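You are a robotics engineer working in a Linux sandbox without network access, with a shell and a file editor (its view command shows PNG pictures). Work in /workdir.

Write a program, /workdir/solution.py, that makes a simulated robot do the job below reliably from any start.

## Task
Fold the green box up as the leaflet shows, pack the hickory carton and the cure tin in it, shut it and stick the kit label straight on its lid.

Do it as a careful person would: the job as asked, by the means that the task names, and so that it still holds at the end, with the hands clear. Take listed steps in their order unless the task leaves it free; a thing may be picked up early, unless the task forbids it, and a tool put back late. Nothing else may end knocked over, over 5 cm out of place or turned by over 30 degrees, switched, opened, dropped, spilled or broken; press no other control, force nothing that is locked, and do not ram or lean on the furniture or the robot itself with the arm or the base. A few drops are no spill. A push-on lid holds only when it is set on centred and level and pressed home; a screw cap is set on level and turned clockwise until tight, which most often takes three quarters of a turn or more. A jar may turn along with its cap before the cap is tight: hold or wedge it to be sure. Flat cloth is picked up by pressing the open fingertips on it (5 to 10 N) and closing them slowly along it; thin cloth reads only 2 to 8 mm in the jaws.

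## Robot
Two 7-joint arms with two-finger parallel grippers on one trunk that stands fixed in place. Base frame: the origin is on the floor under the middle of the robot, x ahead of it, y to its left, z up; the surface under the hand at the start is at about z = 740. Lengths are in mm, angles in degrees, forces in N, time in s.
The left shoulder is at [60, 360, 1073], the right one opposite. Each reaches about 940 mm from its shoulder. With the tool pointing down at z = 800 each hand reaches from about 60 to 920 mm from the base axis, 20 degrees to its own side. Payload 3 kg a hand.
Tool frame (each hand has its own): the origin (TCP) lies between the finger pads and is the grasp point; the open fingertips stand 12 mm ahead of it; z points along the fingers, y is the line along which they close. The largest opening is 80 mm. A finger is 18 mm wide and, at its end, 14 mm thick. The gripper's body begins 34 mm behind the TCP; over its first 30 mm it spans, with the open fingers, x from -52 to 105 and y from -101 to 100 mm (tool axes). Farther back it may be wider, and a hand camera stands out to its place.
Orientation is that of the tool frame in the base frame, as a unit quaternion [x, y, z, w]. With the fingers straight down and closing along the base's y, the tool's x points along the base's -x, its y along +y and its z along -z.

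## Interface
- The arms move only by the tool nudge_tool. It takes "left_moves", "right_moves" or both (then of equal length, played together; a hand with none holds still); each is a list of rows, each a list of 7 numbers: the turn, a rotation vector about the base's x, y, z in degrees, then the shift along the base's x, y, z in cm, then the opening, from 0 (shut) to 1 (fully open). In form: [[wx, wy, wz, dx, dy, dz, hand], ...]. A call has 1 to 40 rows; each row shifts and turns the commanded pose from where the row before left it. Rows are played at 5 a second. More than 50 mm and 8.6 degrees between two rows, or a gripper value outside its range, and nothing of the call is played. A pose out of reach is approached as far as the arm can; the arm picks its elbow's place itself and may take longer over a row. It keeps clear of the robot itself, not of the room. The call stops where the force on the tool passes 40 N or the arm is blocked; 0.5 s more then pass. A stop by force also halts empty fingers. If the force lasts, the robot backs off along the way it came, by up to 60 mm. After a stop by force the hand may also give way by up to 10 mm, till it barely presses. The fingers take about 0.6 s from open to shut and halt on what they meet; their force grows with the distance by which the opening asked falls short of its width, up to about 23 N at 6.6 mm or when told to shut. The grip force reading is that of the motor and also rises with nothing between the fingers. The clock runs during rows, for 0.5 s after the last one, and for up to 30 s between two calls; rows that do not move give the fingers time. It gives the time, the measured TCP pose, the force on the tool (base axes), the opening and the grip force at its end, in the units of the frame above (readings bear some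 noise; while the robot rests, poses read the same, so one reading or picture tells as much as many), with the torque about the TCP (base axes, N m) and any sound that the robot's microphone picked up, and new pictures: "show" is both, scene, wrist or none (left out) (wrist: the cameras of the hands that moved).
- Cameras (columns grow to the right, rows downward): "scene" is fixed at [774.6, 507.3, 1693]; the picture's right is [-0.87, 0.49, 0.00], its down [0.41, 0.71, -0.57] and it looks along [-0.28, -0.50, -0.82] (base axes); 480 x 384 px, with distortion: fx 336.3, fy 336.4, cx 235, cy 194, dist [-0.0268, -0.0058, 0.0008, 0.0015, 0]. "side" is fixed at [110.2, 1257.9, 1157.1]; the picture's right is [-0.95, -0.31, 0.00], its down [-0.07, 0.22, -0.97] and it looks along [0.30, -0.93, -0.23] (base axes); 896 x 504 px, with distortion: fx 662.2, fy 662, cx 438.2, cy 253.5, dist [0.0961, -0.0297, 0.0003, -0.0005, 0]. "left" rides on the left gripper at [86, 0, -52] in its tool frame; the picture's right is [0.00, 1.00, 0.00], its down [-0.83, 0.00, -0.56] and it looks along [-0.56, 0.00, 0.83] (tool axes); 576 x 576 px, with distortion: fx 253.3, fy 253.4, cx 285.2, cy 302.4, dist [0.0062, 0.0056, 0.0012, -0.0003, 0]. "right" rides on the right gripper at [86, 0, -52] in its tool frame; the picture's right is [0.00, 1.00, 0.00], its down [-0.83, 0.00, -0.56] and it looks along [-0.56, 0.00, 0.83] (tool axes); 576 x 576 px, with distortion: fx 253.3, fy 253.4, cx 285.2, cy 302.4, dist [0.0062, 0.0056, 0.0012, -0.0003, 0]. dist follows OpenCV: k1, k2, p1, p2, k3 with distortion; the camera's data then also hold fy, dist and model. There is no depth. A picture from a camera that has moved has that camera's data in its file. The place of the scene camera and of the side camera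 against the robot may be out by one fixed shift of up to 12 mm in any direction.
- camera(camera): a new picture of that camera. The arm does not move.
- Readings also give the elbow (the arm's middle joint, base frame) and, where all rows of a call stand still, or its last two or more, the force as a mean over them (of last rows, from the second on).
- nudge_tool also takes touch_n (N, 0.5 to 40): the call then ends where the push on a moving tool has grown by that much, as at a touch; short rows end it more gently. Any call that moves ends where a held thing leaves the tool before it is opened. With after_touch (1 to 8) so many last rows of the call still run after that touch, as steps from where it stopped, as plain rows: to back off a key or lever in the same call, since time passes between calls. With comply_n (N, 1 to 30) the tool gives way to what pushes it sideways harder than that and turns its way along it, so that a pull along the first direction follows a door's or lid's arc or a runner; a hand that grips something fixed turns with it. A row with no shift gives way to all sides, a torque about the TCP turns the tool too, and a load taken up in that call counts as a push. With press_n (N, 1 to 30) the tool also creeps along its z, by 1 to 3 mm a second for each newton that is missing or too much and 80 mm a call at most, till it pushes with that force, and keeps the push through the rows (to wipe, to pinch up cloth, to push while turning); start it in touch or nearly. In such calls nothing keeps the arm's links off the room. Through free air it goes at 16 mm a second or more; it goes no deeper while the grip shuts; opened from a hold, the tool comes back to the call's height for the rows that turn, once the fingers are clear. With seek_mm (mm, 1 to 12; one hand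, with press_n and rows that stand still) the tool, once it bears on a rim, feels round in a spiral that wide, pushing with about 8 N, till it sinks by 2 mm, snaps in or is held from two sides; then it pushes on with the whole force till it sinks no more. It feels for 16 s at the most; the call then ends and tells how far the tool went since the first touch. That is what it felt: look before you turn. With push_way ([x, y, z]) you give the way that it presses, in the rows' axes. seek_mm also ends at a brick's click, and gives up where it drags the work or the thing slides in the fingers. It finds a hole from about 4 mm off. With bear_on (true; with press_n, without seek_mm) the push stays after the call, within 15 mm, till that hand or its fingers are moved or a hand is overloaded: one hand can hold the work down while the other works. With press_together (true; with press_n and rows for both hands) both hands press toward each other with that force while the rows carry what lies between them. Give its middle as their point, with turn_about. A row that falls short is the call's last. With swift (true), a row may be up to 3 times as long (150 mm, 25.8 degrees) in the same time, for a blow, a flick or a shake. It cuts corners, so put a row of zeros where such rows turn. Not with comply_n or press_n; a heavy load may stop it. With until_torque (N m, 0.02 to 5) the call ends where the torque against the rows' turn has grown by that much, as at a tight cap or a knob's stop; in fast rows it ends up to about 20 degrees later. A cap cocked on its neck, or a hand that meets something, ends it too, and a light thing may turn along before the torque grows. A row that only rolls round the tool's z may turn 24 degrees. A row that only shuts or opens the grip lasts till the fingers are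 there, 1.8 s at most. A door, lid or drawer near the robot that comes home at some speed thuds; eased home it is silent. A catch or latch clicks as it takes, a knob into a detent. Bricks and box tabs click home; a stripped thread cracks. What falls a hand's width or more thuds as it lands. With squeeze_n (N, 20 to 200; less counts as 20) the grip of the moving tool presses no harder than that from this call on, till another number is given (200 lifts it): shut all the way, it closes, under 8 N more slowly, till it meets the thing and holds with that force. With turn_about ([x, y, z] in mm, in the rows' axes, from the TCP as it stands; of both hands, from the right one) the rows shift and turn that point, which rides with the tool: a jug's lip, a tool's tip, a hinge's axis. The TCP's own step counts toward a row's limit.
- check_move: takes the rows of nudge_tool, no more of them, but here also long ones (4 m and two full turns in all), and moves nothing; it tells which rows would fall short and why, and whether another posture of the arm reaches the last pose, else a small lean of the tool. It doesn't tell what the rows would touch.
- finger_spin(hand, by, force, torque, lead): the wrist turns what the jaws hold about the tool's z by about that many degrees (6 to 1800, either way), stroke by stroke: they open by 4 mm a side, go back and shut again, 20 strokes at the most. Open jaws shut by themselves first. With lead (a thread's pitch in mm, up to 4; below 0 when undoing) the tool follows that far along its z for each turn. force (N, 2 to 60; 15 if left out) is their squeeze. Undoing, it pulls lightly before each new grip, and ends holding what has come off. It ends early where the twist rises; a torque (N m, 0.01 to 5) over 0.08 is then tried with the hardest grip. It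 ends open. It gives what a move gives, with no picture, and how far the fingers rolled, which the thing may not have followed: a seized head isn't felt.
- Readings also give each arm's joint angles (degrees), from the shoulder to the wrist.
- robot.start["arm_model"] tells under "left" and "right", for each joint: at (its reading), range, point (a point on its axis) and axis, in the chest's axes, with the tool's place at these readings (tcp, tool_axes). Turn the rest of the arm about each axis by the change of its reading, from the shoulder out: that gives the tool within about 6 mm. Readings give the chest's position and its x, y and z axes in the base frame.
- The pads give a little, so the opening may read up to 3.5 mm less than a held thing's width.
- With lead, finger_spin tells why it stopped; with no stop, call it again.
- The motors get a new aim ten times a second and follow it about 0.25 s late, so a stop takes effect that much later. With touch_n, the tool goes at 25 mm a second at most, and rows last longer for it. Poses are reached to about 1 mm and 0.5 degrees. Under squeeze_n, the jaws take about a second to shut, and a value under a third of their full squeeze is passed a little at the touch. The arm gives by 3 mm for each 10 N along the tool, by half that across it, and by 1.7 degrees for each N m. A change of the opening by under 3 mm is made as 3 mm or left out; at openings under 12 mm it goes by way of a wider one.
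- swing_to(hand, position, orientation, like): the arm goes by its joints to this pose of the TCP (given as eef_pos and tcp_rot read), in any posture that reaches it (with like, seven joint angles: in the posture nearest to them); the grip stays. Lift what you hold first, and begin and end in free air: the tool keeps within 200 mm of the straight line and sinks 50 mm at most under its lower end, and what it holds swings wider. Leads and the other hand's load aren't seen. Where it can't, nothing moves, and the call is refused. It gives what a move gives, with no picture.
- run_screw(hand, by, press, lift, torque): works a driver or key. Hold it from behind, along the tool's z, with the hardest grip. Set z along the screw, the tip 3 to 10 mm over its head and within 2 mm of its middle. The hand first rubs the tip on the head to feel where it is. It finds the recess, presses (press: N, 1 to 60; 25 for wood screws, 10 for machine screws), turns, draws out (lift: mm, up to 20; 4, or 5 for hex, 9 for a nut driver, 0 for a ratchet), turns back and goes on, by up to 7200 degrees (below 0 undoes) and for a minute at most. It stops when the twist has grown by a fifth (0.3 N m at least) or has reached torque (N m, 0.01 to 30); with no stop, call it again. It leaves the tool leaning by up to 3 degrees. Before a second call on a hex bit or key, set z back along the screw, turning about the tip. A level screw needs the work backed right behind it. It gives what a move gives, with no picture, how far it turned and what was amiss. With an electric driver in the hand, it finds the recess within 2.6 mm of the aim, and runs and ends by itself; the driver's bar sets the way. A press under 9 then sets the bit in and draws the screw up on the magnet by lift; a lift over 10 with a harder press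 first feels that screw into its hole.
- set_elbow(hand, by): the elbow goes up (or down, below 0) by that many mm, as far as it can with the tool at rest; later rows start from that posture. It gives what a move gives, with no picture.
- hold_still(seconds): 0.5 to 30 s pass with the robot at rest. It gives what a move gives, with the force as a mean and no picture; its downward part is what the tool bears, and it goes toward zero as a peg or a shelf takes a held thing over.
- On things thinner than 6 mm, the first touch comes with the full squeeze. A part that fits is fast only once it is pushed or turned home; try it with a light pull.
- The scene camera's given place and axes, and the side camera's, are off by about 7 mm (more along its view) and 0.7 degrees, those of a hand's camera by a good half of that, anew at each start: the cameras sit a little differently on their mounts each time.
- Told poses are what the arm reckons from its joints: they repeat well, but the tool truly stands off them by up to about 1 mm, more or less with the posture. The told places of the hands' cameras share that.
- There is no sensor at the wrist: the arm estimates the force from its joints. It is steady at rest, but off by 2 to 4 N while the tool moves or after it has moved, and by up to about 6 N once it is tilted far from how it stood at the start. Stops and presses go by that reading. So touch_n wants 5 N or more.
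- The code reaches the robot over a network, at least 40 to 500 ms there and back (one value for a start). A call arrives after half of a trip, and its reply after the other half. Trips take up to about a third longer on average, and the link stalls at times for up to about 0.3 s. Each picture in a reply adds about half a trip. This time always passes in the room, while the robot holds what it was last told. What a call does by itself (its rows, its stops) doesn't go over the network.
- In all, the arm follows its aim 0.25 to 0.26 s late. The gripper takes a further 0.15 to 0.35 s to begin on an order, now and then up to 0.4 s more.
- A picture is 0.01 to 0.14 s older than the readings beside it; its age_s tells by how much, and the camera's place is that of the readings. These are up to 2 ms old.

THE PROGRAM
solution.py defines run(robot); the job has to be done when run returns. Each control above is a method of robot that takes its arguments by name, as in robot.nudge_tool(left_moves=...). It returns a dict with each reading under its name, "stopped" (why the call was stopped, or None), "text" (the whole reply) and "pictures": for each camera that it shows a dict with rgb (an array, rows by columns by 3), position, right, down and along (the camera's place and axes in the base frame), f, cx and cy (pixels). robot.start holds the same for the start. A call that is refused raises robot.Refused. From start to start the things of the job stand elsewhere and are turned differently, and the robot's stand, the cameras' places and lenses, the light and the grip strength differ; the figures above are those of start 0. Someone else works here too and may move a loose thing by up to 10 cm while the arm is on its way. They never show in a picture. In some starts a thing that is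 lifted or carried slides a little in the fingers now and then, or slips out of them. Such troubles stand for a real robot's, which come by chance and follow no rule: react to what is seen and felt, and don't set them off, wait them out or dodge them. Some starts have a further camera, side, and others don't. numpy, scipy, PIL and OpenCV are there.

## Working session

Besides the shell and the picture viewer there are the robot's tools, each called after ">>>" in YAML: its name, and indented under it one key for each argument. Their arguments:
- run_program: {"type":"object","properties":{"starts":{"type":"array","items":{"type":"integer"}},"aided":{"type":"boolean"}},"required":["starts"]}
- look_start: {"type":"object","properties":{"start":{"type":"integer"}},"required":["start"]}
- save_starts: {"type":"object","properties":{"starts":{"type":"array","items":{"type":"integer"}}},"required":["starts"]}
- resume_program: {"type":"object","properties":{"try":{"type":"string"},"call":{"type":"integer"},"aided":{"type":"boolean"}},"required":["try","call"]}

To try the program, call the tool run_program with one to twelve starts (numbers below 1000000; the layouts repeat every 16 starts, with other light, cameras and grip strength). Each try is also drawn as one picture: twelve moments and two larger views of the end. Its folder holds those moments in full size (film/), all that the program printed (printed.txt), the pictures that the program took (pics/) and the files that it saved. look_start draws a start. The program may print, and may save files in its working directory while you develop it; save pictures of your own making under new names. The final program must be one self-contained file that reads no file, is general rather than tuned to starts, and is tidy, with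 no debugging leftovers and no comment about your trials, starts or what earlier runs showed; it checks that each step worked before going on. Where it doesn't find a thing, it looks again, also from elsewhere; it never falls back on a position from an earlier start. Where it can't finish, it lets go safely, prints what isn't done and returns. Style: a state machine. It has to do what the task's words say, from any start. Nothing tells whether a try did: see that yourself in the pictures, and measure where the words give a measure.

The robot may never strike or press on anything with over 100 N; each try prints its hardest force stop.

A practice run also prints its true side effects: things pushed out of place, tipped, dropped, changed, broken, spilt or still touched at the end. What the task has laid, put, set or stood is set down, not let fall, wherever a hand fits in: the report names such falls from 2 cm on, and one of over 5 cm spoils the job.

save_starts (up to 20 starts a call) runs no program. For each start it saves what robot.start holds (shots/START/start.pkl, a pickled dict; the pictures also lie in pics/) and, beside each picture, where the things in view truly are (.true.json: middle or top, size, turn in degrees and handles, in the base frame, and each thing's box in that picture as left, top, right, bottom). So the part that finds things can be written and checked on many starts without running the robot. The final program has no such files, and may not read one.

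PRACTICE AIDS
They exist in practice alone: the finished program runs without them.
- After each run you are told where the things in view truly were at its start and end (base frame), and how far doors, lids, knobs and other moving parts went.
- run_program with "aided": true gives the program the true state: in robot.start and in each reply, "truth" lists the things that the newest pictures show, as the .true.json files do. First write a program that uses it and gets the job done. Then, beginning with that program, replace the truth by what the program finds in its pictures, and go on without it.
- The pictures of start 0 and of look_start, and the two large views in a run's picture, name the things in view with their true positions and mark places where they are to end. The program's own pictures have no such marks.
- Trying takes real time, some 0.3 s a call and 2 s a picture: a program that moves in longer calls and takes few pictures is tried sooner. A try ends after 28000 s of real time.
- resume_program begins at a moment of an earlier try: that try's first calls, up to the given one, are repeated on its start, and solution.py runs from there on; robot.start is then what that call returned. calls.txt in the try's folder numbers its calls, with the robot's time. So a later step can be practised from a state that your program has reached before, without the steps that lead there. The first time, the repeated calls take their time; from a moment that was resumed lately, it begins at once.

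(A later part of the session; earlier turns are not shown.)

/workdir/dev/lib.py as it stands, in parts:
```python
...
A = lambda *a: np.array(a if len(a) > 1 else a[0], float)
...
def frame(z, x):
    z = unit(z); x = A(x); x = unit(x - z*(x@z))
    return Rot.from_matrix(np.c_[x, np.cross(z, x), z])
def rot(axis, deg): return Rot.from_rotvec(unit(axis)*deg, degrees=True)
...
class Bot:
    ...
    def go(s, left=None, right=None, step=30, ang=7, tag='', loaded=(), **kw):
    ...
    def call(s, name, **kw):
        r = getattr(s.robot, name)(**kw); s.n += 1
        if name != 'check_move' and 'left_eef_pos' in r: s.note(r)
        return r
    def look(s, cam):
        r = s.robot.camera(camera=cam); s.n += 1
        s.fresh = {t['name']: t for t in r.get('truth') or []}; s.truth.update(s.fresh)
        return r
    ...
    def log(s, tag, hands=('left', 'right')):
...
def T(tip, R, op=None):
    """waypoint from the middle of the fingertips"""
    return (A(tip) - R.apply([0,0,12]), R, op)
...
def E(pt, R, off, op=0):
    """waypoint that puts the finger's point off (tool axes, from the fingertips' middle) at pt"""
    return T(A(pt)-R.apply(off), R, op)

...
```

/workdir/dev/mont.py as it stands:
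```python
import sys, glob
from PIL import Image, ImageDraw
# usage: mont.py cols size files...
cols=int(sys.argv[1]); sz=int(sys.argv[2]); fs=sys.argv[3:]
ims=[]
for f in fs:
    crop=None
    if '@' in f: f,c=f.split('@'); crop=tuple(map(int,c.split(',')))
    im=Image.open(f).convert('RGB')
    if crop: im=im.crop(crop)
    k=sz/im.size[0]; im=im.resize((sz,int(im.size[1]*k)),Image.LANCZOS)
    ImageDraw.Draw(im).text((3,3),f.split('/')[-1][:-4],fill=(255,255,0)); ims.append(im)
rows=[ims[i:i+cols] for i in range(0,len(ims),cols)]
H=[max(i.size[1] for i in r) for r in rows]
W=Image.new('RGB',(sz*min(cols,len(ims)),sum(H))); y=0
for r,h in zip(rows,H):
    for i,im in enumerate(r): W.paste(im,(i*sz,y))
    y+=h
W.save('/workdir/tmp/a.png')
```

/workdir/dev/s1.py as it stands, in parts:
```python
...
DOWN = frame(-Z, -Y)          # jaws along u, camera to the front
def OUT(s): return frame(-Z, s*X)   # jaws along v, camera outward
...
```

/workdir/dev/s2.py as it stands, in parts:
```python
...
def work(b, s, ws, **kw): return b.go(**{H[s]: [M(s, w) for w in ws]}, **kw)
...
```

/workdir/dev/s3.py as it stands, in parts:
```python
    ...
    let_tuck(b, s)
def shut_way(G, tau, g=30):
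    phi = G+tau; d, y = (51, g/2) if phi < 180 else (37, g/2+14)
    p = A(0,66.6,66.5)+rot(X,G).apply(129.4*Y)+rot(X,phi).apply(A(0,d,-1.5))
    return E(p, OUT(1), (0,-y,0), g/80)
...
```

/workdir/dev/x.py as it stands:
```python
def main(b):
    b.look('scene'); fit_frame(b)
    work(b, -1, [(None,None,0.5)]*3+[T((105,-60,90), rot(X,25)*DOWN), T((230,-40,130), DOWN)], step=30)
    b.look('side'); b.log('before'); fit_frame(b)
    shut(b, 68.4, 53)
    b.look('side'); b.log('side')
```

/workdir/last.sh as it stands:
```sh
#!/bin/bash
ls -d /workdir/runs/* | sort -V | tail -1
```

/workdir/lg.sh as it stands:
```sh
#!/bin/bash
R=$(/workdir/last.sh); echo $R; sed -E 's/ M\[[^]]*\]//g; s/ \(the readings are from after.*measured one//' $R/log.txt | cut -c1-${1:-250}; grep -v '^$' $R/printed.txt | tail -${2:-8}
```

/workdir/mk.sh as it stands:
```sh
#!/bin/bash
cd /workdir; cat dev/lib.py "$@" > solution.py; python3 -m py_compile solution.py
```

View /workdir/runs/061_start13/film.png

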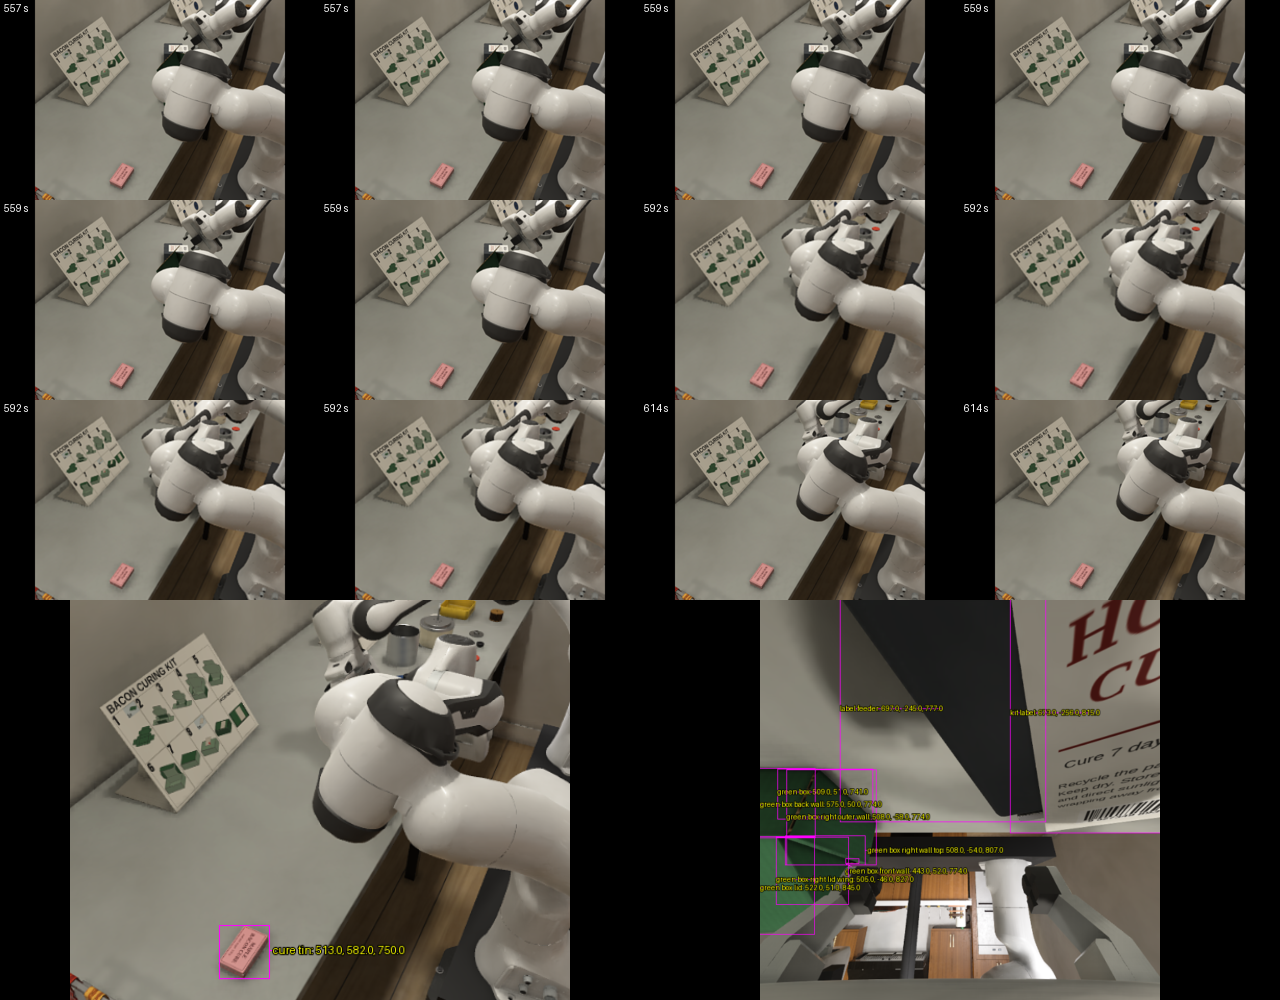

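```bash
cd /workdir && ls runs/061_start13/pics runs/061_start13/film && cat runs/061_start13/calls.txt | tail -25
```

```text
runs/061_start13/film:
00_557s.png
01_557s.png
02_559s.png
03_559s.png
04_559s.png
05_559s.png
06_592s.png
07_592s.png
08_592s.png
09_592s.png
10_614s.png
11_614s.png

runs/061_start13/pics:
299_scene.json
299_scene.png
301_side.json
301_side.png
313_side.json
313_side.png
320_side.json
320_side.png
227 552.2 s nudge_tool
228 554.2 s nudge_tool
229 557.3 s nudge_tool
230 558.9 s nudge_tool
231 559.3 s camera
232 563.6 s nudge_tool
233 564.0 s camera
234 568.5 s nudge_tool
235 573.8 s nudge_tool
236 577.1 s nudge_tool
237 580.0 s nudge_tool
238 582.9 s nudge_tool
239 588.7 s nudge_tool
240 591.6 s nudge_tool
241 593.5 s nudge_tool
242 595.2 s nudge_tool
243 596.8 s nudge_tool
244 597.2 s camera
245 599.5 s nudge_tool
246 602.3 s nudge_tool
247 603.9 s nudge_tool
248 606.5 s nudge_tool
249 609.6 s nudge_tool
250 613.5 s hold_still
251 614.0 s camera
```

```bash
cd /workdir && python3 dev/mont.py 3 520 runs/061_start13/pics/301_side.png@300,180,560,400 runs/061_start13/pics/313_side.png@300,180,560,400 runs/061_start13/pics/320_side.png@300,180,560,400
```

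```text
(no output)
```

View /workdir/tmp/a.png

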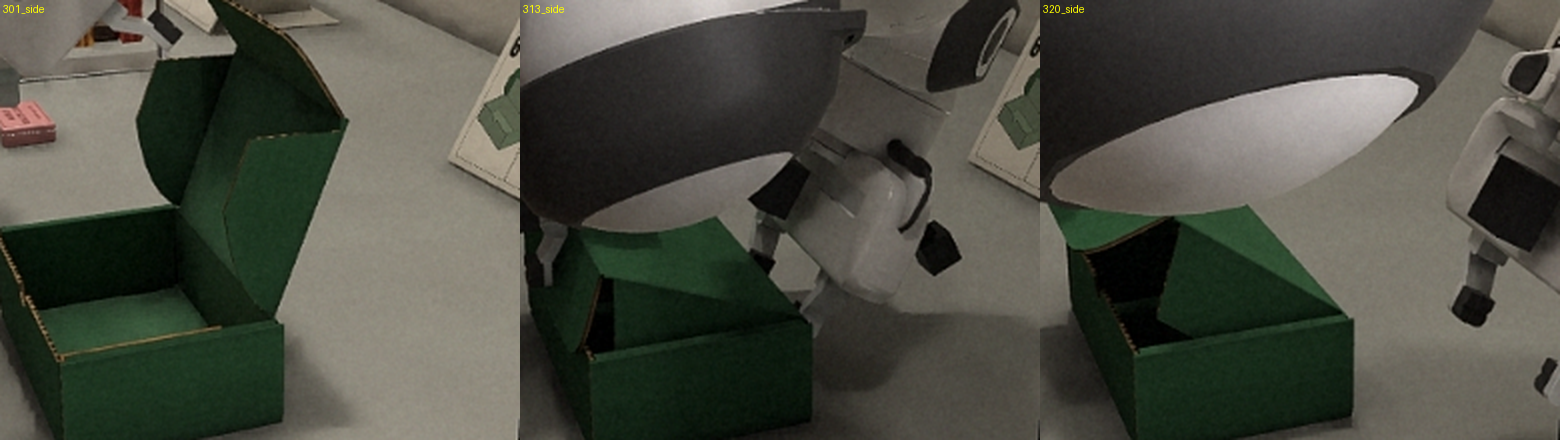

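```bash
cd /workdir && cat dev/kin.py && cat tmp/k5.py | head -40
```

```text
"""offline arm + hand + box model"""
import numpy as np, pickle
from scipy.spatial.transform import Rotation as Rot
np.set_printoptions(precision=1, suppress=True, linewidth=200)
A = lambda *a: np.array(a if len(a) > 1 else a[0], float)
unit = lambda v: A(v)/np.linalg.norm(v)
def frame(z, x):
    z = unit(z); x = A(x); x = unit(x - z*(x@z)); return Rot.from_matrix(np.c_[x, np.cross(z, x), z])
def rot(axis, deg): return Rot.from_rotvec(unit(axis)*deg, degrees=True)
X, Y, Z = np.eye(3)
sind = lambda a: np.sin(np.radians(a)); cosd = lambda a: np.cos(np.radians(a))
M = pickle.load(open('/workdir/shots/13/start.pkl','rb'))['arm_model']
def rod(a, t):
    K = np.array([[0,-a[2],a[1]],[a[2],0,-a[0]],[-a[1],a[0],0]]); return np.eye(3)+np.sin(t)*K+(1-np.cos(t))*K@K
def fk(h, q):
    m = M[h]; R = np.eye(3); p = np.zeros(3); ax = []; pts = []
    for i in range(7):
        a = unit(m['axis'][i]); o = A(m['point'][i]); ax.append(R@a); pts.append(R@o+p+A(0,0,1073))
        Q = rod(a, np.radians(q[i]-m['at'][i])); p = p+R@(o-Q@o); R = R@Q
    return R@A(m['tcp'])+p+A(0,0,1073), R@A(m['tool_axes']).T, A(ax), A(pts)
def ik(h, p, R, q0=None, n=60):
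    m = M[h]; lim = A(m['range']); q = A(m['at'] if q0 is None else q0); mid = lim.mean(1); half = (lim[:,1]-lim[:,0])/2
    for k in range(n):
        t, Q, ax, pts = fk(h, q)
        e = np.r_[(p-t)/300, Rot.from_matrix(R.as_matrix()@Q.T).as_rotvec()]
        J = np.vstack([np.cross(ax, t-pts).T/300, ax.T])
        Ji = J.T@np.linalg.inv(J@J.T+1e-3*np.eye(6))
        g = -((q-mid)/half)**7*0.5; g[2] -= q[2]/400
        dq = Ji@e+(np.eye(7)-np.linalg.pinv(J)@J)@g*(k < n-10)
        dq *= min(1, 0.3/np.abs(dq).max()) if np.abs(dq).max() else 1
        q = np.clip(q+np.degrees(dq), lim[:,0], lim[:,1])
    t, Q, ax, pts = fk(h, q)
    err = np.linalg.norm(p-t)+5*np.degrees(Rot.from_matrix(R.as_matrix()@Q.T).magnitude())
    mar = np.minimum(q-lim[:,0], lim[:,1]-q); mar[3] = min(q[3]-27, 174-q[3])
    return q, err, mar, pts
def cuboid(x, y, z, s=6):
    g = [np.linspace(a, b, max(2, int((b-a)/s)+1)) for a, b in (x, y, z)]
    P = np.stack(np.meshgrid(*g, indexing='ij'), -1); m = np.zeros(P.shape[:3], bool)
    m[[0,-1]] = 1; m[:,[0,-1]] = 1; m[:,:,[0,-1]] = 1
    return P[m]
def cyl(r, z0, z1):
    return A([[r*np.cos(a), r*np.sin(a), z] for a in np.linspace(0, 2*np.pi, 40) for z in np.arange(z0, z1, 8)])
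def hand(gap):
    """point clouds, tool axes from the fingertips' middle"""
    return {'f+': cuboid((-9,9),(gap/2,gap/2+14),(-46,0),4), 'f-': cuboid((-9,9),(-gap/2-14,-gap/2),(-46,0),4),
      'body': cuboid((-31,31),(-101,100),(-112,-46)), 'block': cuboid((-52,-31),(-17,17),(-112,-54)),
      'cam': np.r_[cuboid((80,106),(-14,14),(-80,-50)), cuboid((31,86),(-6,6),(-100,-75))], 'wrist': cyl(50,-290,-112)}
PAN = {'floor': (None, None, None, [(-108,-66.6),(108,-66.6),(108,66.6),(-108,66.6)]),
 'F': ('floor', (0,-66.6), -X, [(-105,-66.6),(105,-66.6),(105,-131.6),(-105,-131.6)]),
 'B': ('floor', (0,66.6), X, [(-105,66.6),(105,66.6),(105,131.6),(-105,131.6)]),
 'lid': ('B', (0,131.6), X, [(-97,131.6),(97,131.6),(97,261),(-97,261)]),
 'tuck': ('lid', (0,261), X, [(-95,261),(95,261),(95,300),(80,320),(-80,320),(-95,300)])}
for s, n in ((-1,'L'),(1,'R')):
    m = lambda P: [(s*u, v) for u, v in P]
    PAN[n+'O'] = ('floor', (s*108.2,0), -s*Y, m([(108.2,-68),(173.3,-68),(173.3,68),(108.2,68)]))
    PAN[n+'T'] = (n+'O', (s*173.3,0), -s*Y, m([(173.3,-66),(180.1,-66),(180.1,66),(173.3,66)]))
    PAN[n+'I'] = (n+'T', (s*180.1,0), -s*Y, m([(180.1,-64),(243,-61),(243,61),(180.1,64)]))
    PAN[n+'Fe'] = ('F', (s*105,0), -s*Y, m([(105,-70),(168,-70),(168,-118),(156,-128),(105,-130)]))
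    PAN[n+'Be'] = ('B', (s*105,0), -s*Y, m([(105,70),(168,70),(168,118),(156,128),(105,130)]))
    PAN[n+'w'] = ('lid', (s*97,0), -s*Y, m([(97,133),(120,141),(143,164),(154,190),(154,235),(97,255)]))
def panels(ang):
    T = {}
    for n, (par, o, ax, poly) in PAN.items():
        if par is None: T[n] = (np.eye(3), np.zeros(3)); continue
        R, p = T[par]; o = A(o[0], o[1], 1.5); Q = rod(ax, np.radians(ang.get(n, 0))); T[n] = (R@Q, p+R@(o-Q@o))
    return T
def pdist(P, poly):
    """distance of points (flat frame) from the 3 mm slab"""
    poly = A(poly); a = poly; b = np.roll(poly, -1, 0); d = b-a; q = P[:,None,:2]-a
    t = np.clip((q*d).sum(-1)/(d*d).sum(-1), 0, 1); e = np.linalg.norm(q-t[...,None]*d, axis=-1).min(1)
    cr = d[:,0]*q[...,1]-d[:,1]*q[...,0]; ins = (cr >= 0).all(1) | (cr <= 0).all(1)
    return np.hypot(np.where(ins, 0, e), P[:,2]-1.5)-1.5
def clear(tip, R, gap, ang, lim=12, skip=()):
    out = []; T = panels(ang)
    for k, C in hand(gap).items():
        P = R.apply(C)+tip
        if P[:,2].min() < lim and k[0] != 'f': out.append('%s-table %.0f' % (k, P[:,2].min()))
        for n, (Q, p) in T.items():
            if k[0] == 'f' and n in skip: continue
            d = pdist((P-p)@Q, PAN[n][3]).min()
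            if d < lim: out.append('%s-%s %.0f' % (k, n, d))
    return out
def handhand(a, b):
    from scipy.spatial import cKDTree
    P, Q = [R.apply(np.vstack(list(hand(g).values())))+t for t, R, g in (a, b)]
    return cKDTree(P).query(Q)[0].min(), np.linalg.norm(a[0]-a[1].apply([0,0,219])-b[0]+b[1].apply([0,0,219]))
def reach(h, path, x, y, yaw):
    """worst error and joint margin over a path of (tip, R) in the box frame"""
    B = rot(Z, yaw); q = None; worst = (99, 0); E = 0; zmin = 999
    for w in path:
        tip, R = w[:2]
        q, err, mar, pts = ik(h, B.apply(tip-R.apply([0,0,12]))+A(x,y,740), B*R, q, 80 if q is None else 25)
        E = max(E, err); worst = min(worst, (mar.min(), mar.argmin()+1)); zmin = min(zmin, pts[4,2]-740)
    return 'err%.0f m%.0f(j%d) wz%.0f' % (E, *worst, zmin)
import sys; sys.path.insert(0,'/workdir/dev')
from kin import *
DOWN = frame(-Z, -Y); OUT = lambda s: frame(-Z, s*X)
def TW(G, tau, u=0, d=36):
    return A(u,66.6,66.5)+rot(X,G).apply(129.4*Y)+rot(X,G+tau).apply(d*Y), rot(X,G+tau-90)*OUT(1)
holds = {'front': (A(-60,-66.6,42), rot(Y,-10)*OUT(-1), 3), 'front30': (A(-70,-66.6,42), rot(Y,-30)*OUT(-1), 3), 'side': (A(-105,-45,48), rot(X,30)*DOWN, 10), 'top': (A(-108,-45,68), rot(Y,-35)*DOWN, 0),'top2': (A(-108,-45,68), rot(Y,-25)*OUT(-1), 0), 'ftop': (A(-60,-70,68), rot(X,25)*DOWN, 0)}
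for k,hd in holds.items():
  for u in (0,30):
    out=[]
    for t in (0,.5,1):
        G=101+(25-101)*t; tau=106*t
        ang = dict(F=90,B=90,RO=90,RT=90,RI=90,LO=90,LT=90,LI=90,RFe=90,LFe=90,RBe=90,LBe=90,lid=G-90,tuck=tau,Lw=90,Rw=90)
        w=TW(G,tau,u)
        out.append((clear(hd[0],hd[1],hd[2],ang,12,('F','LO','LT','LI','LFe')), clear(*w,3,ang,12,('tuck',)), A(handhand(w+(3,),hd))))
    print(k,u,out)
```

```bash
cd /workdir && python3 - <<'E'
s=open('dev/s3.py').read()
i=s.index('def shut_way')
s=s[:i]+'''def shut_way(G, tau, extra=0):
    phi = G+tau; R = rot(X, np.interp(phi, [170,240], [0,15]))*DOWN
    d, x = (np.interp(phi,[120,175],[51,46]), 9) if phi < 180 else (34, -9)
    p = A(0,66.6,66.5)+rot(X,G).apply(129.4*Y)+rot(X,phi).apply(A(0,d,-1.5))
    return E(p+extra*Y, R, (x,0,0), 60/80)
def shut(b, G0, t0):
    s = -1; h = 'left'; w = shut_way(G0, t0-15)
    RB = rot(X,-30)*frame(-Z, Y)
    b.go(right=[T((290,60,230), frame(-Z, X+Y), 1), T((200,110,100), RB, 1)], step=35, tag='wait')
    work(b, s, [T((200,0,300), DOWN, 60/80), (w[0]+40*Z,)+w[1:], w], step=35, tag='over tuck')
    lin = lambda a, c, n: [shut_way(*k) for k in np.linspace(a, c, n+1)[1:]]
    work(b, s, lin((G0,t0-15), (G0,t0), 2)+lin((G0,t0), (88,t0+10), 5), step=8, loaded=[h], tag='fwd')
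    work(b, s, lin((88,t0+10), (100,79), 5), step=8, loaded=[h], tag='level')
    b.go(right=[T((150,115,50), RB, 1), T((20,100,42), RB, 1), T((20,76,40), RB, 1)], step=20, tag='backstop')
    work(b, s, lin((100,81), (118,90), 5), step=8, loaded=[h], tag='half')
    work(b, s, lin((118,90,0), (135,104,3), 5), step=8, loaded=[h], tag='45')
    work(b, s, lin((135,104,3), (148,110,4), 5), step=8, loaded=[h], tag='32', show='wrist')
    work(b, s, lin((148,110,4), (157,108,4), 4), step=8, loaded=[h], tag='entry', show='wrist')
    work(b, s, lin((157,108,4), (164,102,4), 3), step=8, loaded=[h], tag='in', show='wrist')
    b.look('side')
    F = lambda v, z, l=8: E((0,v,z), rot(X,l)*DOWN, (-9,0,0), 60/80)
    work(b, s, [F(-73,68), F(-73,50)], step=6, tag='palm')
    work(b, s, [F(-73,30,0)], step=6, tag='palm')
    b.go(right=[T((20,100,45), RB, 1), T((200,110,100), RB, 1)], step=30)
    b.go(**{h: [(None,)]*8}, press_n=15, push_way=[0,0,-1], tag='press')
    work(b, s, [F(-80,110), F(-120,160)], step=15, tag='off', show='wrist')
    b.call('hold_still', seconds=3); b.log('rest')
'''
open('dev/s3.py','w').write(s)
E
./mk.sh dev/s1.py dev/s2.py dev/s3.py dev/x.py
```

```text
(no output)
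```

>>> resume_program:
  try: "059_start13"
  call: 230
  aided: true

```text
start 13: the program ran to its end; ended at 572 s after 5 calls; force stops 0; side effects: none; picture: runs/062_start13/film.png
truly, at the start (base frame, mm): green box middle [557.0, 101.0, 741.0], turned -84.0 degrees; hickory carton middle [721.0, 413.0, 750.0], turned -80.0 degrees; green box inside top [561.0, 101.0, 743.0], turned -84.0 degrees; cure tin middle [501.0, 439.0, 750.0], turned 119.0 degrees; kit label middle [673.0, -256.0, 815.0], turned -63.0 degrees; green box right wall top middle [577.0, -75.0, 741.0], turned to 0.0 degrees (shut 90.0, open 0.0); green box right inner wall middle [581.0, -110.0, 741.0], turned to 0.0 degrees (shut 90.0, open 0.0); green box right outer wall middle [573.0, -40.0, 741.0], turned to 0.0 degrees (shut 90.0, open 0.0); green box right front ear middle [475.0, -44.0, 741.0], turned to -0.0 degrees (shut 90.0, open 0.0); green box right back ear middle [669.0, -23.0, 741.0], turned to 0.0 degrees (shut 90.0, open 0.0); label feeder middle [697.0, -245.0, 777.0], turned -63.0 degrees; green box front wall middle [459.0, 90.0, 741.0], turned to 0.0 degrees (shut 90.0, open 0.0); green box back wall middle [656.0, 111.0, 741.0], turned to -0.0 degrees (shut 90.0, open 0.0); green box left inner wall middle [534.0, 311.0, 741.0], turned to 0.0 degrees (shut 90.0, open 0.0); green box right lid wing middle [767.0, 2.0, 741.0], turned to 0.0 degrees (shut 90.0, open 0.0); green box left wall top middle [538.0, 276.0, 741.0], turned to 0.0 degrees (shut 90.0, open 0.0)
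truly, at the end (base frame, mm): green box middle [488.0, 50.0, 741.0], turned -90.0 degrees; hickory carton middle [493.0, 10.0, 753.0], turned 1.0 degrees; green box inside top [492.0, 50.0, 743.0], turned -90.0 degrees; cure tin middle [513.0, 582.0, 750.0], turned 91.0 degrees; kit label middle [673.0, -256.0, 815.0], turned -63.0 degrees; green box tuck flap middle [586.0, 50.0, 952.0], turned to 53.2 degrees (shut 90.0, open 0.0); green box right lid wing middle [556.0, -47.0, 877.0], turned to 89.5 degrees (shut 90.0, open 0.0); label feeder middle [697.0, -245.0, 777.0], turned -63.0 degrees; green box right wall top middle [488.0, -55.0, 807.0], turned to 89.4 degrees (shut 90.0, open 0.0); green box lid middle [577.0, 50.0, 867.0], turned to -22.6 degrees (shut 90.0, open 0.0); green box right outer wall middle [488.0, -59.0, 774.0], turned to 89.6 degrees (shut 90.0, open 0.0); green box right inner wall middle [488.0, -51.0, 775.0], turned to 90.0 degrees (shut 90.0, open 0.0); green box left lid wing middle [555.0, 146.0, 877.0], turned to 92.4 degrees (shut 90.0, open 0.0); green box back wall middle [554.0, 50.0, 774.0], turned to 90.9 degrees (shut 90.0, open 0.0); green box left wall top middle [487.0, 155.0, 807.0], turned to 89.1 degrees (shut 90.0, open 0.0); green box front wall middle [421.0, 50.0, 774.0], turned to 89.1 degrees (shut 90.0, open 0.0)
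truly, parts that move: green box right wall top turns from 90 (shut) to 0 (open) degrees: 0 at the start, 0 to 89.4 on the way, 89.4 at the end; green box right inner wall turns from 90 (shut) to 0 (open) degrees: 0 at the start, 0 to 90 on the way, 90 at the end; green box right outer wall turns from 90 (shut) to 0 (open) degrees: 0 at the start, 0 to 89.6 on the way, 89.6 at the end; green box right front ear turns from 90 (shut) to 0 (open) degrees: -0 at the start, -0 to -0 on the way, -0 at the end; green box right back ear turns from 90 (shut) to 0 (open) degrees: 0 at the start, 0 to 0 on the way, 0 at the end; green box front wall turns from 90 (shut) to 0 (open) degrees: 0 at the start, 0 to 89.1 on the way, 89.1 at the end; green box back wall turns from 90 (shut) to 0 (open) degrees: -0 at the start, -0 to 91 on the way, 90.9 at the end; green box left inner wall turns from 90 (shut) to 0 (open) degrees: 0 at the start, 0 to 90.4 on the way, 90.3 at the end
```

```bash
cd /workdir && ./lg.sh 260; ls $(./last.sh)/pics
```

```text
/workdir/runs/062_start13
frame [489.0 50.0 740.0] [-0.0 -0.0 -90.0]
#3 before t=564 | l[-229.5 -39.3 129.9] F[0.9 1.1 1.9] g39.6 | r[71.8 35.9 261.3] F[-0.9 1.7 1.8] g48.0 ## lid=-23 tuck=53 LFe=90 LBe=90 LO=90 RO=90 LT=89 RT=89 LI=90 Lw=92 Rw=90 box[0 -1 1] y-90 t0
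frame [488.0 50.0 740.0] [-0.0 -0.0 -90.0]
#4 wait t=568 | r[199.1 109.8 99.3] F[-1.2 -1.4 -1.0] g80.0 ## lid=-23 LFe=90 LBe=90 LO=90 RO=90 LT=89 RT=89 LI=90 Lw=92 Rw=90 box[0 0 1] y-90 t0
#5 over tuck t=572 | l[-13.7 102.8 278.3] F[1.5 1.2 1.2] g59.6 STOP: short || left hand out of reach, approached as far as the arm can: row 13 (row 13: the arm would meet the other arm; short by 16.0 mm and 0.0 degrees) ## F=89 B=91 lid=-23 tuck=53 LBe=90 RO=9
abort stopped
299_scene.json
299_scene.png
301_side.json
301_side.png
```

```bash
cd /workdir && python3 - <<'E'
s=open('dev/s3.py').read()
s=s.replace("b.go(right=[T((290,60,230), frame(-Z, X+Y), 1), T((200,110,100), RB, 1)], step=35, tag='wait')","b.go(right=[T((330,60,200), frame(-Z, X+Y), 1)], step=35, tag='wait')")
s=s.replace("b.go(right=[T((150,115,50), RB, 1), T((20,100,42), RB, 1), T((20,76,40), RB, 1)], step=20, tag='backstop')","b.go(right=[T((230,110,110), RB, 1), T((150,115,50), RB, 1), T((40,100,42), RB, 1), T((40,76,40), RB, 1)], step=30, tag='backstop')")
s=s.replace("b.go(right=[T((20,100,45), RB, 1), T((200,110,100), RB, 1)], step=30)","b.go(right=[T((40,100,45), RB, 1), T((200,110,100), RB, 1)], step=30)")
open('dev/s3.py','w').write(s)
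E
./mk.sh dev/s1.py dev/s2.py dev/s3.py dev/x.py
```

```text
(no output)
```

>>> resume_program:
  try: "059_start13"
  call: 230
  aided: true

```text
start 13: the program ran to its end; ended at 584 s after 8 calls; force stops 0; side effects: ck box flap is still touched; picture: runs/063_start13/film.png
truly, at the start (base frame, mm): green box middle [557.0, 101.0, 741.0], turned -84.0 degrees; hickory carton middle [721.0, 413.0, 750.0], turned -80.0 degrees; green box inside top [561.0, 101.0, 743.0], turned -84.0 degrees; cure tin middle [501.0, 439.0, 750.0], turned 119.0 degrees; kit label middle [673.0, -256.0, 815.0], turned -63.0 degrees; green box right wall top middle [577.0, -75.0, 741.0], turned to 0.0 degrees (shut 90.0, open 0.0); green box right inner wall middle [581.0, -110.0, 741.0], turned to 0.0 degrees (shut 90.0, open 0.0); green box right outer wall middle [573.0, -40.0, 741.0], turned to 0.0 degrees (shut 90.0, open 0.0); green box right front ear middle [475.0, -44.0, 741.0], turned to -0.0 degrees (shut 90.0, open 0.0); green box right back ear middle [669.0, -23.0, 741.0], turned to 0.0 degrees (shut 90.0, open 0.0); label feeder middle [697.0, -245.0, 777.0], turned -63.0 degrees; green box front wall middle [459.0, 90.0, 741.0], turned to 0.0 degrees (shut 90.0, open 0.0); green box back wall middle [656.0, 111.0, 741.0], turned to -0.0 degrees (shut 90.0, open 0.0); green box left inner wall middle [534.0, 311.0, 741.0], turned to 0.0 degrees (shut 90.0, open 0.0); green box right lid wing middle [767.0, 2.0, 741.0], turned to 0.0 degrees (shut 90.0, open 0.0); green box left wall top middle [538.0, 276.0, 741.0], turned to 0.0 degrees (shut 90.0, open 0.0)
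truly, at the end (base frame, mm): green box middle [488.0, 51.0, 741.0], turned -90.0 degrees; hickory carton middle [493.0, 11.0, 753.0], turned 0.0 degrees; green box inside top [492.0, 51.0, 743.0], turned -90.0 degrees; cure tin middle [513.0, 582.0, 750.0], turned 91.0 degrees; kit label middle [673.0, -256.0, 815.0], turned -63.0 degrees; green box tuck flap middle [504.0, 51.0, 935.0], turned to 79.8 degrees (shut 90.0, open 0.0); green box back wall middle [554.0, 51.0, 774.0], turned to 91.0 degrees (shut 90.0, open 0.0); green box lid middle [543.0, 51.0, 871.0], turned to 7.9 degrees (shut 90.0, open 0.0); green box right lid wing middle [519.0, -46.0, 868.0], turned to 89.5 degrees (shut 90.0, open 0.0); green box right wall top middle [488.0, -54.0, 807.0], turned to 89.4 degrees (shut 90.0, open 0.0); green box right outer wall middle [488.0, -57.0, 774.0], turned to 89.6 degrees (shut 90.0, open 0.0); green box left lid wing middle [519.0, 147.0, 868.0], turned to 92.4 degrees (shut 90.0, open 0.0); green box left back ear middle [524.0, 156.0, 772.0], turned to 89.6 degrees (shut 90.0, open 0.0); green box front wall middle [421.0, 51.0, 774.0], turned to 89.3 degrees (shut 90.0, open 0.0); green box left inner wall middle [488.0, 152.0, 775.0], turned to 90.3 degrees (shut 90.0, open 0.0); green box left wall top middle [488.0, 156.0, 807.0], turned to 89.1 degrees (shut 90.0, open 0.0)
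truly, parts that move: green box right wall top turns from 90 (shut) to 0 (open) degrees: 0 at the start, 0 to 89.4 on the way, 89.4 at the end; green box right inner wall turns from 90 (shut) to 0 (open) degrees: 0 at the start, 0 to 0 on the way, 0 at the end; green box right outer wall turns from 90 (shut) to 0 (open) degrees: 0 at the start, 0 to 89.6 on the way, 89.6 at the end; green box right front ear turns from 90 (shut) to 0 (open) degrees: -0 at the start, -0 to -0 on the way, -0 at the end; green box right back ear turns from 90 (shut) to 0 (open) degrees: 0 at the start, 0 to 0 on the way, 0 at the end; green box front wall turns from 90 (shut) to 0 (open) degrees: 0 at the start, 0 to 89.3 on the way, 89.3 at the end; green box back wall turns from 90 (shut) to 0 (open) degrees: -0 at the start, -0 to 91 on the way, 91 at the end; green box left inner wall turns from 90 (shut) to 0 (open) degrees: 0 at the start, 0 to 90.4 on the way, 90.3 at the end
```

```bash
cd /workdir && ./lg.sh 260; ls $(./last.sh)/pics
```

```text
/workdir/runs/063_start13
frame [489.0 50.0 740.0] [-0.0 -0.0 -90.0]
#3 before t=564 | l[-229.5 -39.3 129.9] F[0.9 1.1 1.9] g39.6 | r[71.8 35.9 261.3] F[-0.9 1.7 1.8] g48.0 ## lid=-23 tuck=53 LFe=90 LBe=90 LO=90 RO=90 LT=89 RT=89 LI=90 Lw=92 Rw=90 box[0 -1 1] y-90 t0
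frame [488.0 50.0 740.0] [-0.0 -0.0 -90.0]
#4 wait t=567 | r[330.1 59.8 200.1] F[-0.1 0.6 0.3] g80.0 ## F=89 B=91 lid=-23 LFe=90 LBe=90 LO=90 LT=89 LI=90 Lw=92 Rw=90 box[0 0 1] y-90 t0
#5 over tuck t=571 | l[0.6 110.3 236.4] F[2.2 1.5 2.9] g59.6 ## B=91 lid=-23 tuck=53 LBe=90 RO=90 LT=89 RT=89 LI=90 Lw=92 Rw=90 box[0 0 1] y-90 t0
#6 fwd t=574 | l[0.3 39.5 221.3] F[1.7 1.4 1.0] g59.6 ## F=89 B=91 lid=-4 tuck=63 LBe=90 RO=90 LT=89 RT=89 LI=90 Lw=92 Rw=90 box[0 0 1] y-90 t0
#7 level t=577 | l[0.4 7.2 197.4] F[3.5 1.6 3.5] g59.6 ## F=89 B=91 lid=8 tuck=80 LO=90 RO=90 LT=89 RT=89 LI=90 Lw=92 Rw=90 box[-1 0 1] y-90 t0
#8 backstop t=583 | r[38.9 86.3 41.3] F[-1.1 -1.9 -1.2] g80.0 STOP: short || right hand out of reach, approached as far as the arm can: row 17 (row 17: the arm would meet the other arm; short by 11.0 mm and 0.0 degrees) ## F=89 B=91 lid=8 tuck=80 LBe=90 RO=90 
abort stopped
299_scene.json
299_scene.png
301_side.json
301_side.png
```

```bash
cd /workdir && python3 - <<'E'
s=open('dev/s3.py').read()
a="    b.go(right=[T((230,110,110), RB, 1), T((150,115,50), RB, 1), T((40,100,42), RB, 1), T((40,76,40), RB, 1)], step=30, tag='backstop')\n"
c="    work(b, s, lin((100,81), (118,90), 5), step=8, loaded=[h], tag='half')\n"
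s=s.replace(a+c,c+a.replace('(40,','(25,'))
open('dev/s3.py','w').write(s)
E
./mk.sh dev/s1.py dev/s2.py dev/s3.py dev/x.py
```

```text
(no output)
```

>>> resume_program:
  try: "059_start13"
  call: 230
  aided: true

```text
start 13: the program ran to its end; ended at 610 s after 21 calls; force stops 0; side effects: none; picture: runs/064_start13/film.png
truly, at the start (base frame, mm): green box middle [557.0, 101.0, 741.0], turned -84.0 degrees; hickory carton middle [721.0, 413.0, 750.0], turned -80.0 degrees; green box inside top [561.0, 101.0, 743.0], turned -84.0 degrees; cure tin middle [501.0, 439.0, 750.0], turned 119.0 degrees; kit label middle [673.0, -256.0, 815.0], turned -63.0 degrees; green box right wall top middle [577.0, -75.0, 741.0], turned to 0.0 degrees (shut 90.0, open 0.0); green box right inner wall middle [581.0, -110.0, 741.0], turned to 0.0 degrees (shut 90.0, open 0.0); green box right outer wall middle [573.0, -40.0, 741.0], turned to 0.0 degrees (shut 90.0, open 0.0); green box right front ear middle [475.0, -44.0, 741.0], turned to -0.0 degrees (shut 90.0, open 0.0); green box right back ear middle [669.0, -23.0, 741.0], turned to 0.0 degrees (shut 90.0, open 0.0); label feeder middle [697.0, -245.0, 777.0], turned -63.0 degrees; green box front wall middle [459.0, 90.0, 741.0], turned to 0.0 degrees (shut 90.0, open 0.0); green box back wall middle [656.0, 111.0, 741.0], turned to -0.0 degrees (shut 90.0, open 0.0); green box left inner wall middle [534.0, 311.0, 741.0], turned to 0.0 degrees (shut 90.0, open 0.0); green box right lid wing middle [767.0, 2.0, 741.0], turned to 0.0 degrees (shut 90.0, open 0.0); green box left wall top middle [538.0, 276.0, 741.0], turned to 0.0 degrees (shut 90.0, open 0.0)
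truly, at the end (base frame, mm): green box middle [489.0, 49.0, 741.0], turned -90.0 degrees; hickory carton middle [492.0, 9.0, 753.0], turned 1.0 degrees; green box inside top [493.0, 49.0, 743.0], turned -90.0 degrees; cure tin middle [513.0, 582.0, 750.0], turned 91.0 degrees; kit label middle [673.0, -256.0, 815.0], turned -63.0 degrees; green box right lid wing middle [518.0, -48.0, 867.0], turned to 89.5 degrees (shut 90.0, open 0.0); green box front wall middle [422.0, 49.0, 774.0], turned to 89.5 degrees (shut 90.0, open 0.0); green box tuck flap middle [501.0, 49.0, 941.0], turned to 65.7 degrees (shut 90.0, open 0.0); label feeder middle [697.0, -245.0, 777.0], turned -63.0 degrees; green box right wall top middle [489.0, -56.0, 807.0], turned to 89.4 degrees (shut 90.0, open 0.0); green box right outer wall middle [489.0, -59.0, 774.0], turned to 89.6 degrees (shut 90.0, open 0.0); green box right inner wall middle [489.0, -52.0, 775.0], turned to 90.0 degrees (shut 90.0, open 0.0); green box lid middle [542.0, 49.0, 870.0], turned to 9.7 degrees (shut 90.0, open 0.0); green box left lid wing middle [517.0, 145.0, 867.0], turned to 92.4 degrees (shut 90.0, open 0.0); green box left wall top middle [488.0, 154.0, 807.0], turned to 89.1 degrees (shut 90.0, open 0.0); green box left inner wall middle [488.0, 150.0, 775.0], turned to 90.3 degrees (shut 90.0, open 0.0)
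truly, parts that move: green box right wall top turns from 90 (shut) to 0 (open) degrees: 0 at the start, 0 to 89.4 on the way, 89.4 at the end; green box right inner wall turns from 90 (shut) to 0 (open) degrees: 0 at the start, 0 to 90 on the way, 90 at the end; green box right outer wall turns from 90 (shut) to 0 (open) degrees: 0 at the start, 0 to 89.6 on the way, 89.6 at the end; green box right front ear turns from 90 (shut) to 0 (open) degrees: -0 at the start, -0 to -0 on the way, -0 at the end; green box right back ear turns from 90 (shut) to 0 (open) degrees: 0 at the start, 0 to 0 on the way, 0 at the end; green box front wall turns from 90 (shut) to 0 (open) degrees: 0 at the start, 0 to 89.5 on the way, 89.5 at the end; green box back wall turns from 90 (shut) to 0 (open) degrees: -0 at the start, -0 to 91.2 on the way, 91.1 at the end; green box left inner wall turns from 90 (shut) to 0 (open) degrees: 0 at the start, 0 to 90.4 on the way, 90.3 at the end
```

```bash
cd /workdir && ./lg.sh 260; ls $(./last.sh)/pics
```

```text
/workdir/runs/064_start13
frame [489.0 50.0 740.0] [-0.0 -0.0 -90.0]
#3 before t=564 | l[-229.5 -39.3 129.9] F[0.9 1.1 1.9] g39.6 | r[71.8 35.9 261.3] F[-0.9 1.7 1.8] g48.0 ## lid=-23 tuck=53 LFe=90 LBe=90 LO=90 RO=90 LT=89 RT=89 LI=90 Lw=92 Rw=90 box[0 -1 1] y-90 t0
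frame [488.0 50.0 740.0] [-0.0 -0.0 -90.0]
#4 wait t=567 | r[330.1 59.8 200.1] F[-0.1 0.6 0.3] g80.0 ## F=89 B=91 lid=-23 LFe=90 LBe=90 LO=90 LT=89 LI=90 Lw=92 Rw=90 box[0 0 1] y-90 t0
#5 over tuck t=571 | l[0.6 110.3 236.4] F[2.2 1.5 2.9] g59.6 ## B=91 lid=-23 tuck=53 LBe=90 RO=90 LT=89 RT=89 LI=90 Lw=92 Rw=90 box[0 0 1] y-90 t0
#6 fwd t=574 | l[0.3 39.5 221.3] F[1.7 1.4 1.0] g59.6 ## F=89 B=91 lid=-4 tuck=63 LBe=90 RO=90 LT=89 RT=89 LI=90 Lw=92 Rw=90 box[0 0 1] y-90 t0
#7 level t=577 | l[0.4 7.2 197.4] F[3.5 1.6 3.5] g59.6 ## F=89 B=91 lid=8 tuck=80 LO=90 RO=90 LT=89 RT=89 LI=90 Lw=92 Rw=90 box[-1 0 1] y-90 t0
#8 half t=580 | l[0.5 -33.4 166.0] F[3.3 -0.2 3.4] g59.4 ## F=89 B=91 lid=30 tuck=83 LFe=90 RO=90 LT=89 RT=89 LI=90 Lw=92 Rw=90 box[-1 4 1] y-90 t0
#9 backstop t=584 | r[25.1 76.7 40.4] F[-1.4 1.8 -1.0] g80.0 ## F=89 B=91 lid=29 tuck=86 LBe=90 RO=90 LT=89 RT=89 LI=90 Lw=92 Rw=90 box[-1 2 1] y-90 t0
#10 45 t=587 | l[1.0 -49.7 128.8] F[2.7 -1.2 5.4] g59.6 ## F=89 B=91 lid=42 tuck=107 LBe=90 RO=90 LT=89 RT=89 LI=90 Lw=92 Rw=90 box[0 1 1] y-90 t0
#11 32 t=589 | l[0.4 -56.0 101.3] F[1.0 -0.1 3.1] g59.6 ## F=89 B=91 lid=19 tuck=95 LFe=90 RO=90 LT=89 RT=89 RI=90 Lw=92 Rw=90 box[0 1 1] y-90 t0
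#12 entry t=591 | l[0.7 -61.4 82.7] F[1.8 -0.9 3.6] g59.6 ## F=89 B=91 lid=26 tuck=107 LFe=90 RO=90 LT=89 RT=89 RI=90 Lw=92 Rw=90 box[1 1 1] y-90 t0
#13 in t=592 | l[0.4 -66.2 67.7] F[3.4 -2.3 3.4] g59.6 ## F=89 B=91 lid=32 tuck=114 LFe=90 RO=90 LT=89 RT=89 RI=90 Lw=92 Rw=90 box[1 1 1] y-90 t0
#15 palm t=595 | l[-0.1 -81.5 47.6] F[1.5 -1.1 1.3] g59.6 ## F=89 B=91 lid=10 LFe=90 LBe=90 RO=90 LT=89 RT=89 LI=90 RI=90 Rw=90 box[1 1 1] y-90 t0
#16 palm t=597 | l[-0.6 -82.0 30.2] F[2.3 1.5 1.6] g59.6 ## F=89 B=91 lid=10 LFe=90 LO=90 RO=90 LT=89 RT=89 LI=90 RI=90 Rw=90 box[1 1 1] y-90 t0
#18 press t=602 | l[-0.2 -81.5 20.2] F[-1.2 0.7 13.1] g59.6 ## F=90 B=91 LFe=90 LO=90 RO=90 LT=89 RT=89 LI=90 RI=90 Rw=90 box[1 1 2] y-90 t0
#19 off t=605 | l[0.1 -129.2 155.1] F[1.3 0.8 1.6] g59.6 ## F=90 lid=10 tuck=66 LFe=90 RO=90 LT=89 RT=89 RI=90 Lw=92 Rw=90 box[1 1 1] y-90 t0
#20 rest t=609 | l[0.2 -129.3 155.0] F[1.2 0.7 1.7] g59.6 | r[200.0 110.2 100.3] F[-1.7 -1.8 -1.6] g80.0 ## F=90 lid=10 tuck=66 LFe=90 RO=90 LT=89 RT=89 RI=90 Lw=92 Rw=90 box[1 1 1] y-90 t0
#21 side t=609 | l[0.2 -129.3 155.0] F[1.2 0.7 1.7] g59.6 | r[200.0 110.2 100.3] F[-1.7 -1.8 -1.6] g80.0 ## F=90 lid=10 tuck=66 LFe=90 RO=90 LT=89 RT=89 RI=90 Lw=92 Rw=90 box[1 1 1] y-90 t0
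299_scene.json
299_scene.png
301_side.json
301_side.png
309_left.json
309_left.png
311_left.json
311_left.png
312_left.json
312_left.png
313_side.json
313_side.png
318_left.json
318_left.png
320_side.json
320_side.png
```

```bash
cd /workdir && python3 - <<'E'
s=open('dev/s3.py').read()
i=s.index('def shut_way')
s=s[:i]+'''def shut_way(G, tau, extra=0, g=30):
    phi = G+tau; d, y = (51, g/2) if phi < 180 else (np.interp(G, [100,140], [37,43]), g/2+14)
    p = A(0,66.6,66.5)+rot(X,G).apply(129.4*Y)+rot(X,phi).apply(A(0,d,-1.5))
    return E(p+extra*Y, OUT(1), (0,-y,0), g/80)
def shut(b, G0, t0):
    s = -1; h = 'left'; w = shut_way(G0, t0-15)
    RB = rot(X,-30)*frame(-Z, Y)
    b.go(right=[T((330,60,200), frame(-Z, X+Y), 1)], step=35, tag='wait')
    work(b, s, [T((200,0,300), OUT(1), 30/80), (w[0]+40*Z,)+w[1:], w], step=35, tag='over tuck')
    lin = lambda a, c, n: [shut_way(*k) for k in np.linspace(a, c, n+1)[1:]]
    work(b, s, lin((G0,t0-15), (G0,t0), 2)+lin((G0,t0), (88,t0+10), 5), step=8, loaded=[h], tag='fwd')
    work(b, s, lin((88,t0+10), (100,79), 5), step=8, loaded=[h], tag='level')
    work(b, s, lin((100,81), (118,90), 5), step=8, loaded=[h], tag='half')
    b.go(right=[T((230,110,110), RB, 1), T((150,115,50), RB, 1), T((20,100,42), RB, 1), T((20,75,40), RB, 1)], step=30, tag='backstop')
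    work(b, s, lin((118,90,0), (135,100,1), 5), step=8, loaded=[h], tag='45')
    work(b, s, lin((135,100,1), (148,110,2), 5), step=8, loaded=[h], tag='32', show='wrist')
    work(b, s, lin((148,110,2), (154,110,2), 3), step=8, loaded=[h], tag='entry', show='wrist')
    work(b, s, lin((154,110,2), (158,107,2), 3), step=8, loaded=[h], tag='in', show='wrist')
    b.look('side')
    F = lambda v, z: E((0,v,z), OUT(1), (0,-29,0), 30/80)
    work(b, s, [F(-74,70), F(-74,50)], step=6, tag='palm')
    work(b, s, [F(-74,28)], step=6, tag='palm')
    b.go(right=[T((20,100,45), RB, 1), T((200,110,100), RB, 1)], step=30)
    b.go(**{h: [(None,)]*8}, press_n=15, push_way=[0,0,-1], tag='press')
    work(b, s, [F(-80,110), F(-120,160)], step=15, tag='off', show='wrist')
    b.call('hold_still', seconds=3); b.log('rest')
'''
open('dev/s3.py','w').write(s)
E
./mk.sh dev/s1.py dev/s2.py dev/s3.py dev/x.py
```

```text
(no output)
```

>>> resume_program:
  try: "059_start13"
  call: 230
  aided: true

```text
start 13: the program ran to its end; ended at 588 s after 9 calls; force stops 0; side effects: ck box flap is still touched; picture: runs/065_start13/film.png
truly, at the start (base frame, mm): green box middle [557.0, 101.0, 741.0], turned -84.0 degrees; hickory carton middle [721.0, 413.0, 750.0], turned -80.0 degrees; green box inside top [561.0, 101.0, 743.0], turned -84.0 degrees; cure tin middle [501.0, 439.0, 750.0], turned 119.0 degrees; kit label middle [673.0, -256.0, 815.0], turned -63.0 degrees; green box right wall top middle [577.0, -75.0, 741.0], turned to 0.0 degrees (shut 90.0, open 0.0); green box right inner wall middle [581.0, -110.0, 741.0], turned to 0.0 degrees (shut 90.0, open 0.0); green box right outer wall middle [573.0, -40.0, 741.0], turned to 0.0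 degrees (shut 90.0, open 0.0); green box right front ear middle [475.0, -44.0, 741.0], turned to -0.0 degrees (shut 90.0, open 0.0); green box right back ear middle [669.0, -23.0, 741.0], turned to 0.0 degrees (shut 90.0, open 0.0); label feeder middle [697.0, -245.0, 777.0], turned -63.0 degrees; green box front wall middle [459.0, 90.0, 741.0], turned to 0.0 degrees (shut 90.0, open 0.0); green box back wall middle [656.0, 111.0, 741.0], turned to -0.0 degrees (shut 90.0, open 0.0); green box left inner wall middle [534.0, 311.0, 741.0], turned to 0.0 degrees (shut 90.0, open 0.0); green box right lid wing middle [767.0, 2.0, 741.0], turned to 0.0 degrees (shut 90.0, open 0.0); green box left wall top middle [538.0, 276.0, 741.0], turned to 0.0 degrees (shut 90.0, open 0.0)
truly, at the end (base frame, mm): green box middle [493.0, 50.0, 741.0], turned -90.0 degrees; hickory carton middle [497.0, 10.0, 753.0], turned 1.0 degrees; cure tin middle [513.0, 582.0, 750.0], turned 91.0 degrees; kit label middle [673.0, -256.0, 815.0], turned -63.0 degrees; green box back wall middle [559.0, 50.0, 774.0], turned to 91.1 degrees (shut 90.0, open 0.0); green box tuck flap middle [465.0, 50.0, 906.0], turned to 82.9 degrees (shut 90.0, open 0.0); green box lid middle [525.0, 50.0, 862.0], turned to 29.9 degrees (shut 90.0, open 0.0); green box right wall top middle [493.0, -55.0, 807.0], turned to 89.4 degrees (shut 90.0, open 0.0); green box right lid wing middle [503.0, -47.0, 851.0], turned to 89.5 degrees (shut 90.0, open 0.0); green box right outer wall middle [493.0, -58.0, 774.0], turned to 89.6 degrees (shut 90.0, open 0.0); green box left back ear middle [529.0, 155.0, 772.0], turned to 89.6 degrees (shut 90.0, open 0.0); green box left lid wing middle [503.0, 146.0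, 851.0], turned to 92.4 degrees (shut 90.0, open 0.0); green box front wall middle [426.0, 50.0, 774.0], turned to 89.3 degrees (shut 90.0, open 0.0); green box left inner wall middle [493.0, 152.0, 775.0], turned to 90.3 degrees (shut 90.0, open 0.0); green box left wall top middle [493.0, 155.0, 807.0], turned to 89.1 degrees (shut 90.0, open 0.0); green box left outer wall middle [493.0, 159.0, 774.0], turned to 89.6 degrees (shut 90.0, open 0.0)
truly, parts that move: green box right wall top turns from 90 (shut) to 0 (open) degrees: 0 at the start, 0 to 89.4 on the way, 89.4 at the end; green box right inner wall turns from 90 (shut) to 0 (open) degrees: 0 at the start, 0 to 0 on the way, 0 at the end; green box right outer wall turns from 90 (shut) to 0 (open) degrees: 0 at the start, 0 to 89.6 on the way, 89.6 at the end; green box right front ear turns from 90 (shut) to 0 (open) degrees: -0 at the start, -0 to -0 on the way, -0 at the end; green box right back ear turns from 90 (shut) to 0 (open) degrees: 0 at the start, 0 to 0 on the way, 0 at the end; green box front wall turns from 90 (shut) to 0 (open) degrees: 0 at the start, 0 to 89.3 on the way, 89.3 at the end; green box back wall turns from 90 (shut) to 0 (open) degrees: -0 at the start, -0 to 91.1 on the way, 91.1 at the end; green box left inner wall turns from 90 (shut) to 0 (open) degrees: 0 at the start, 0 to 90.4 on the way, 90.3 at the end
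```

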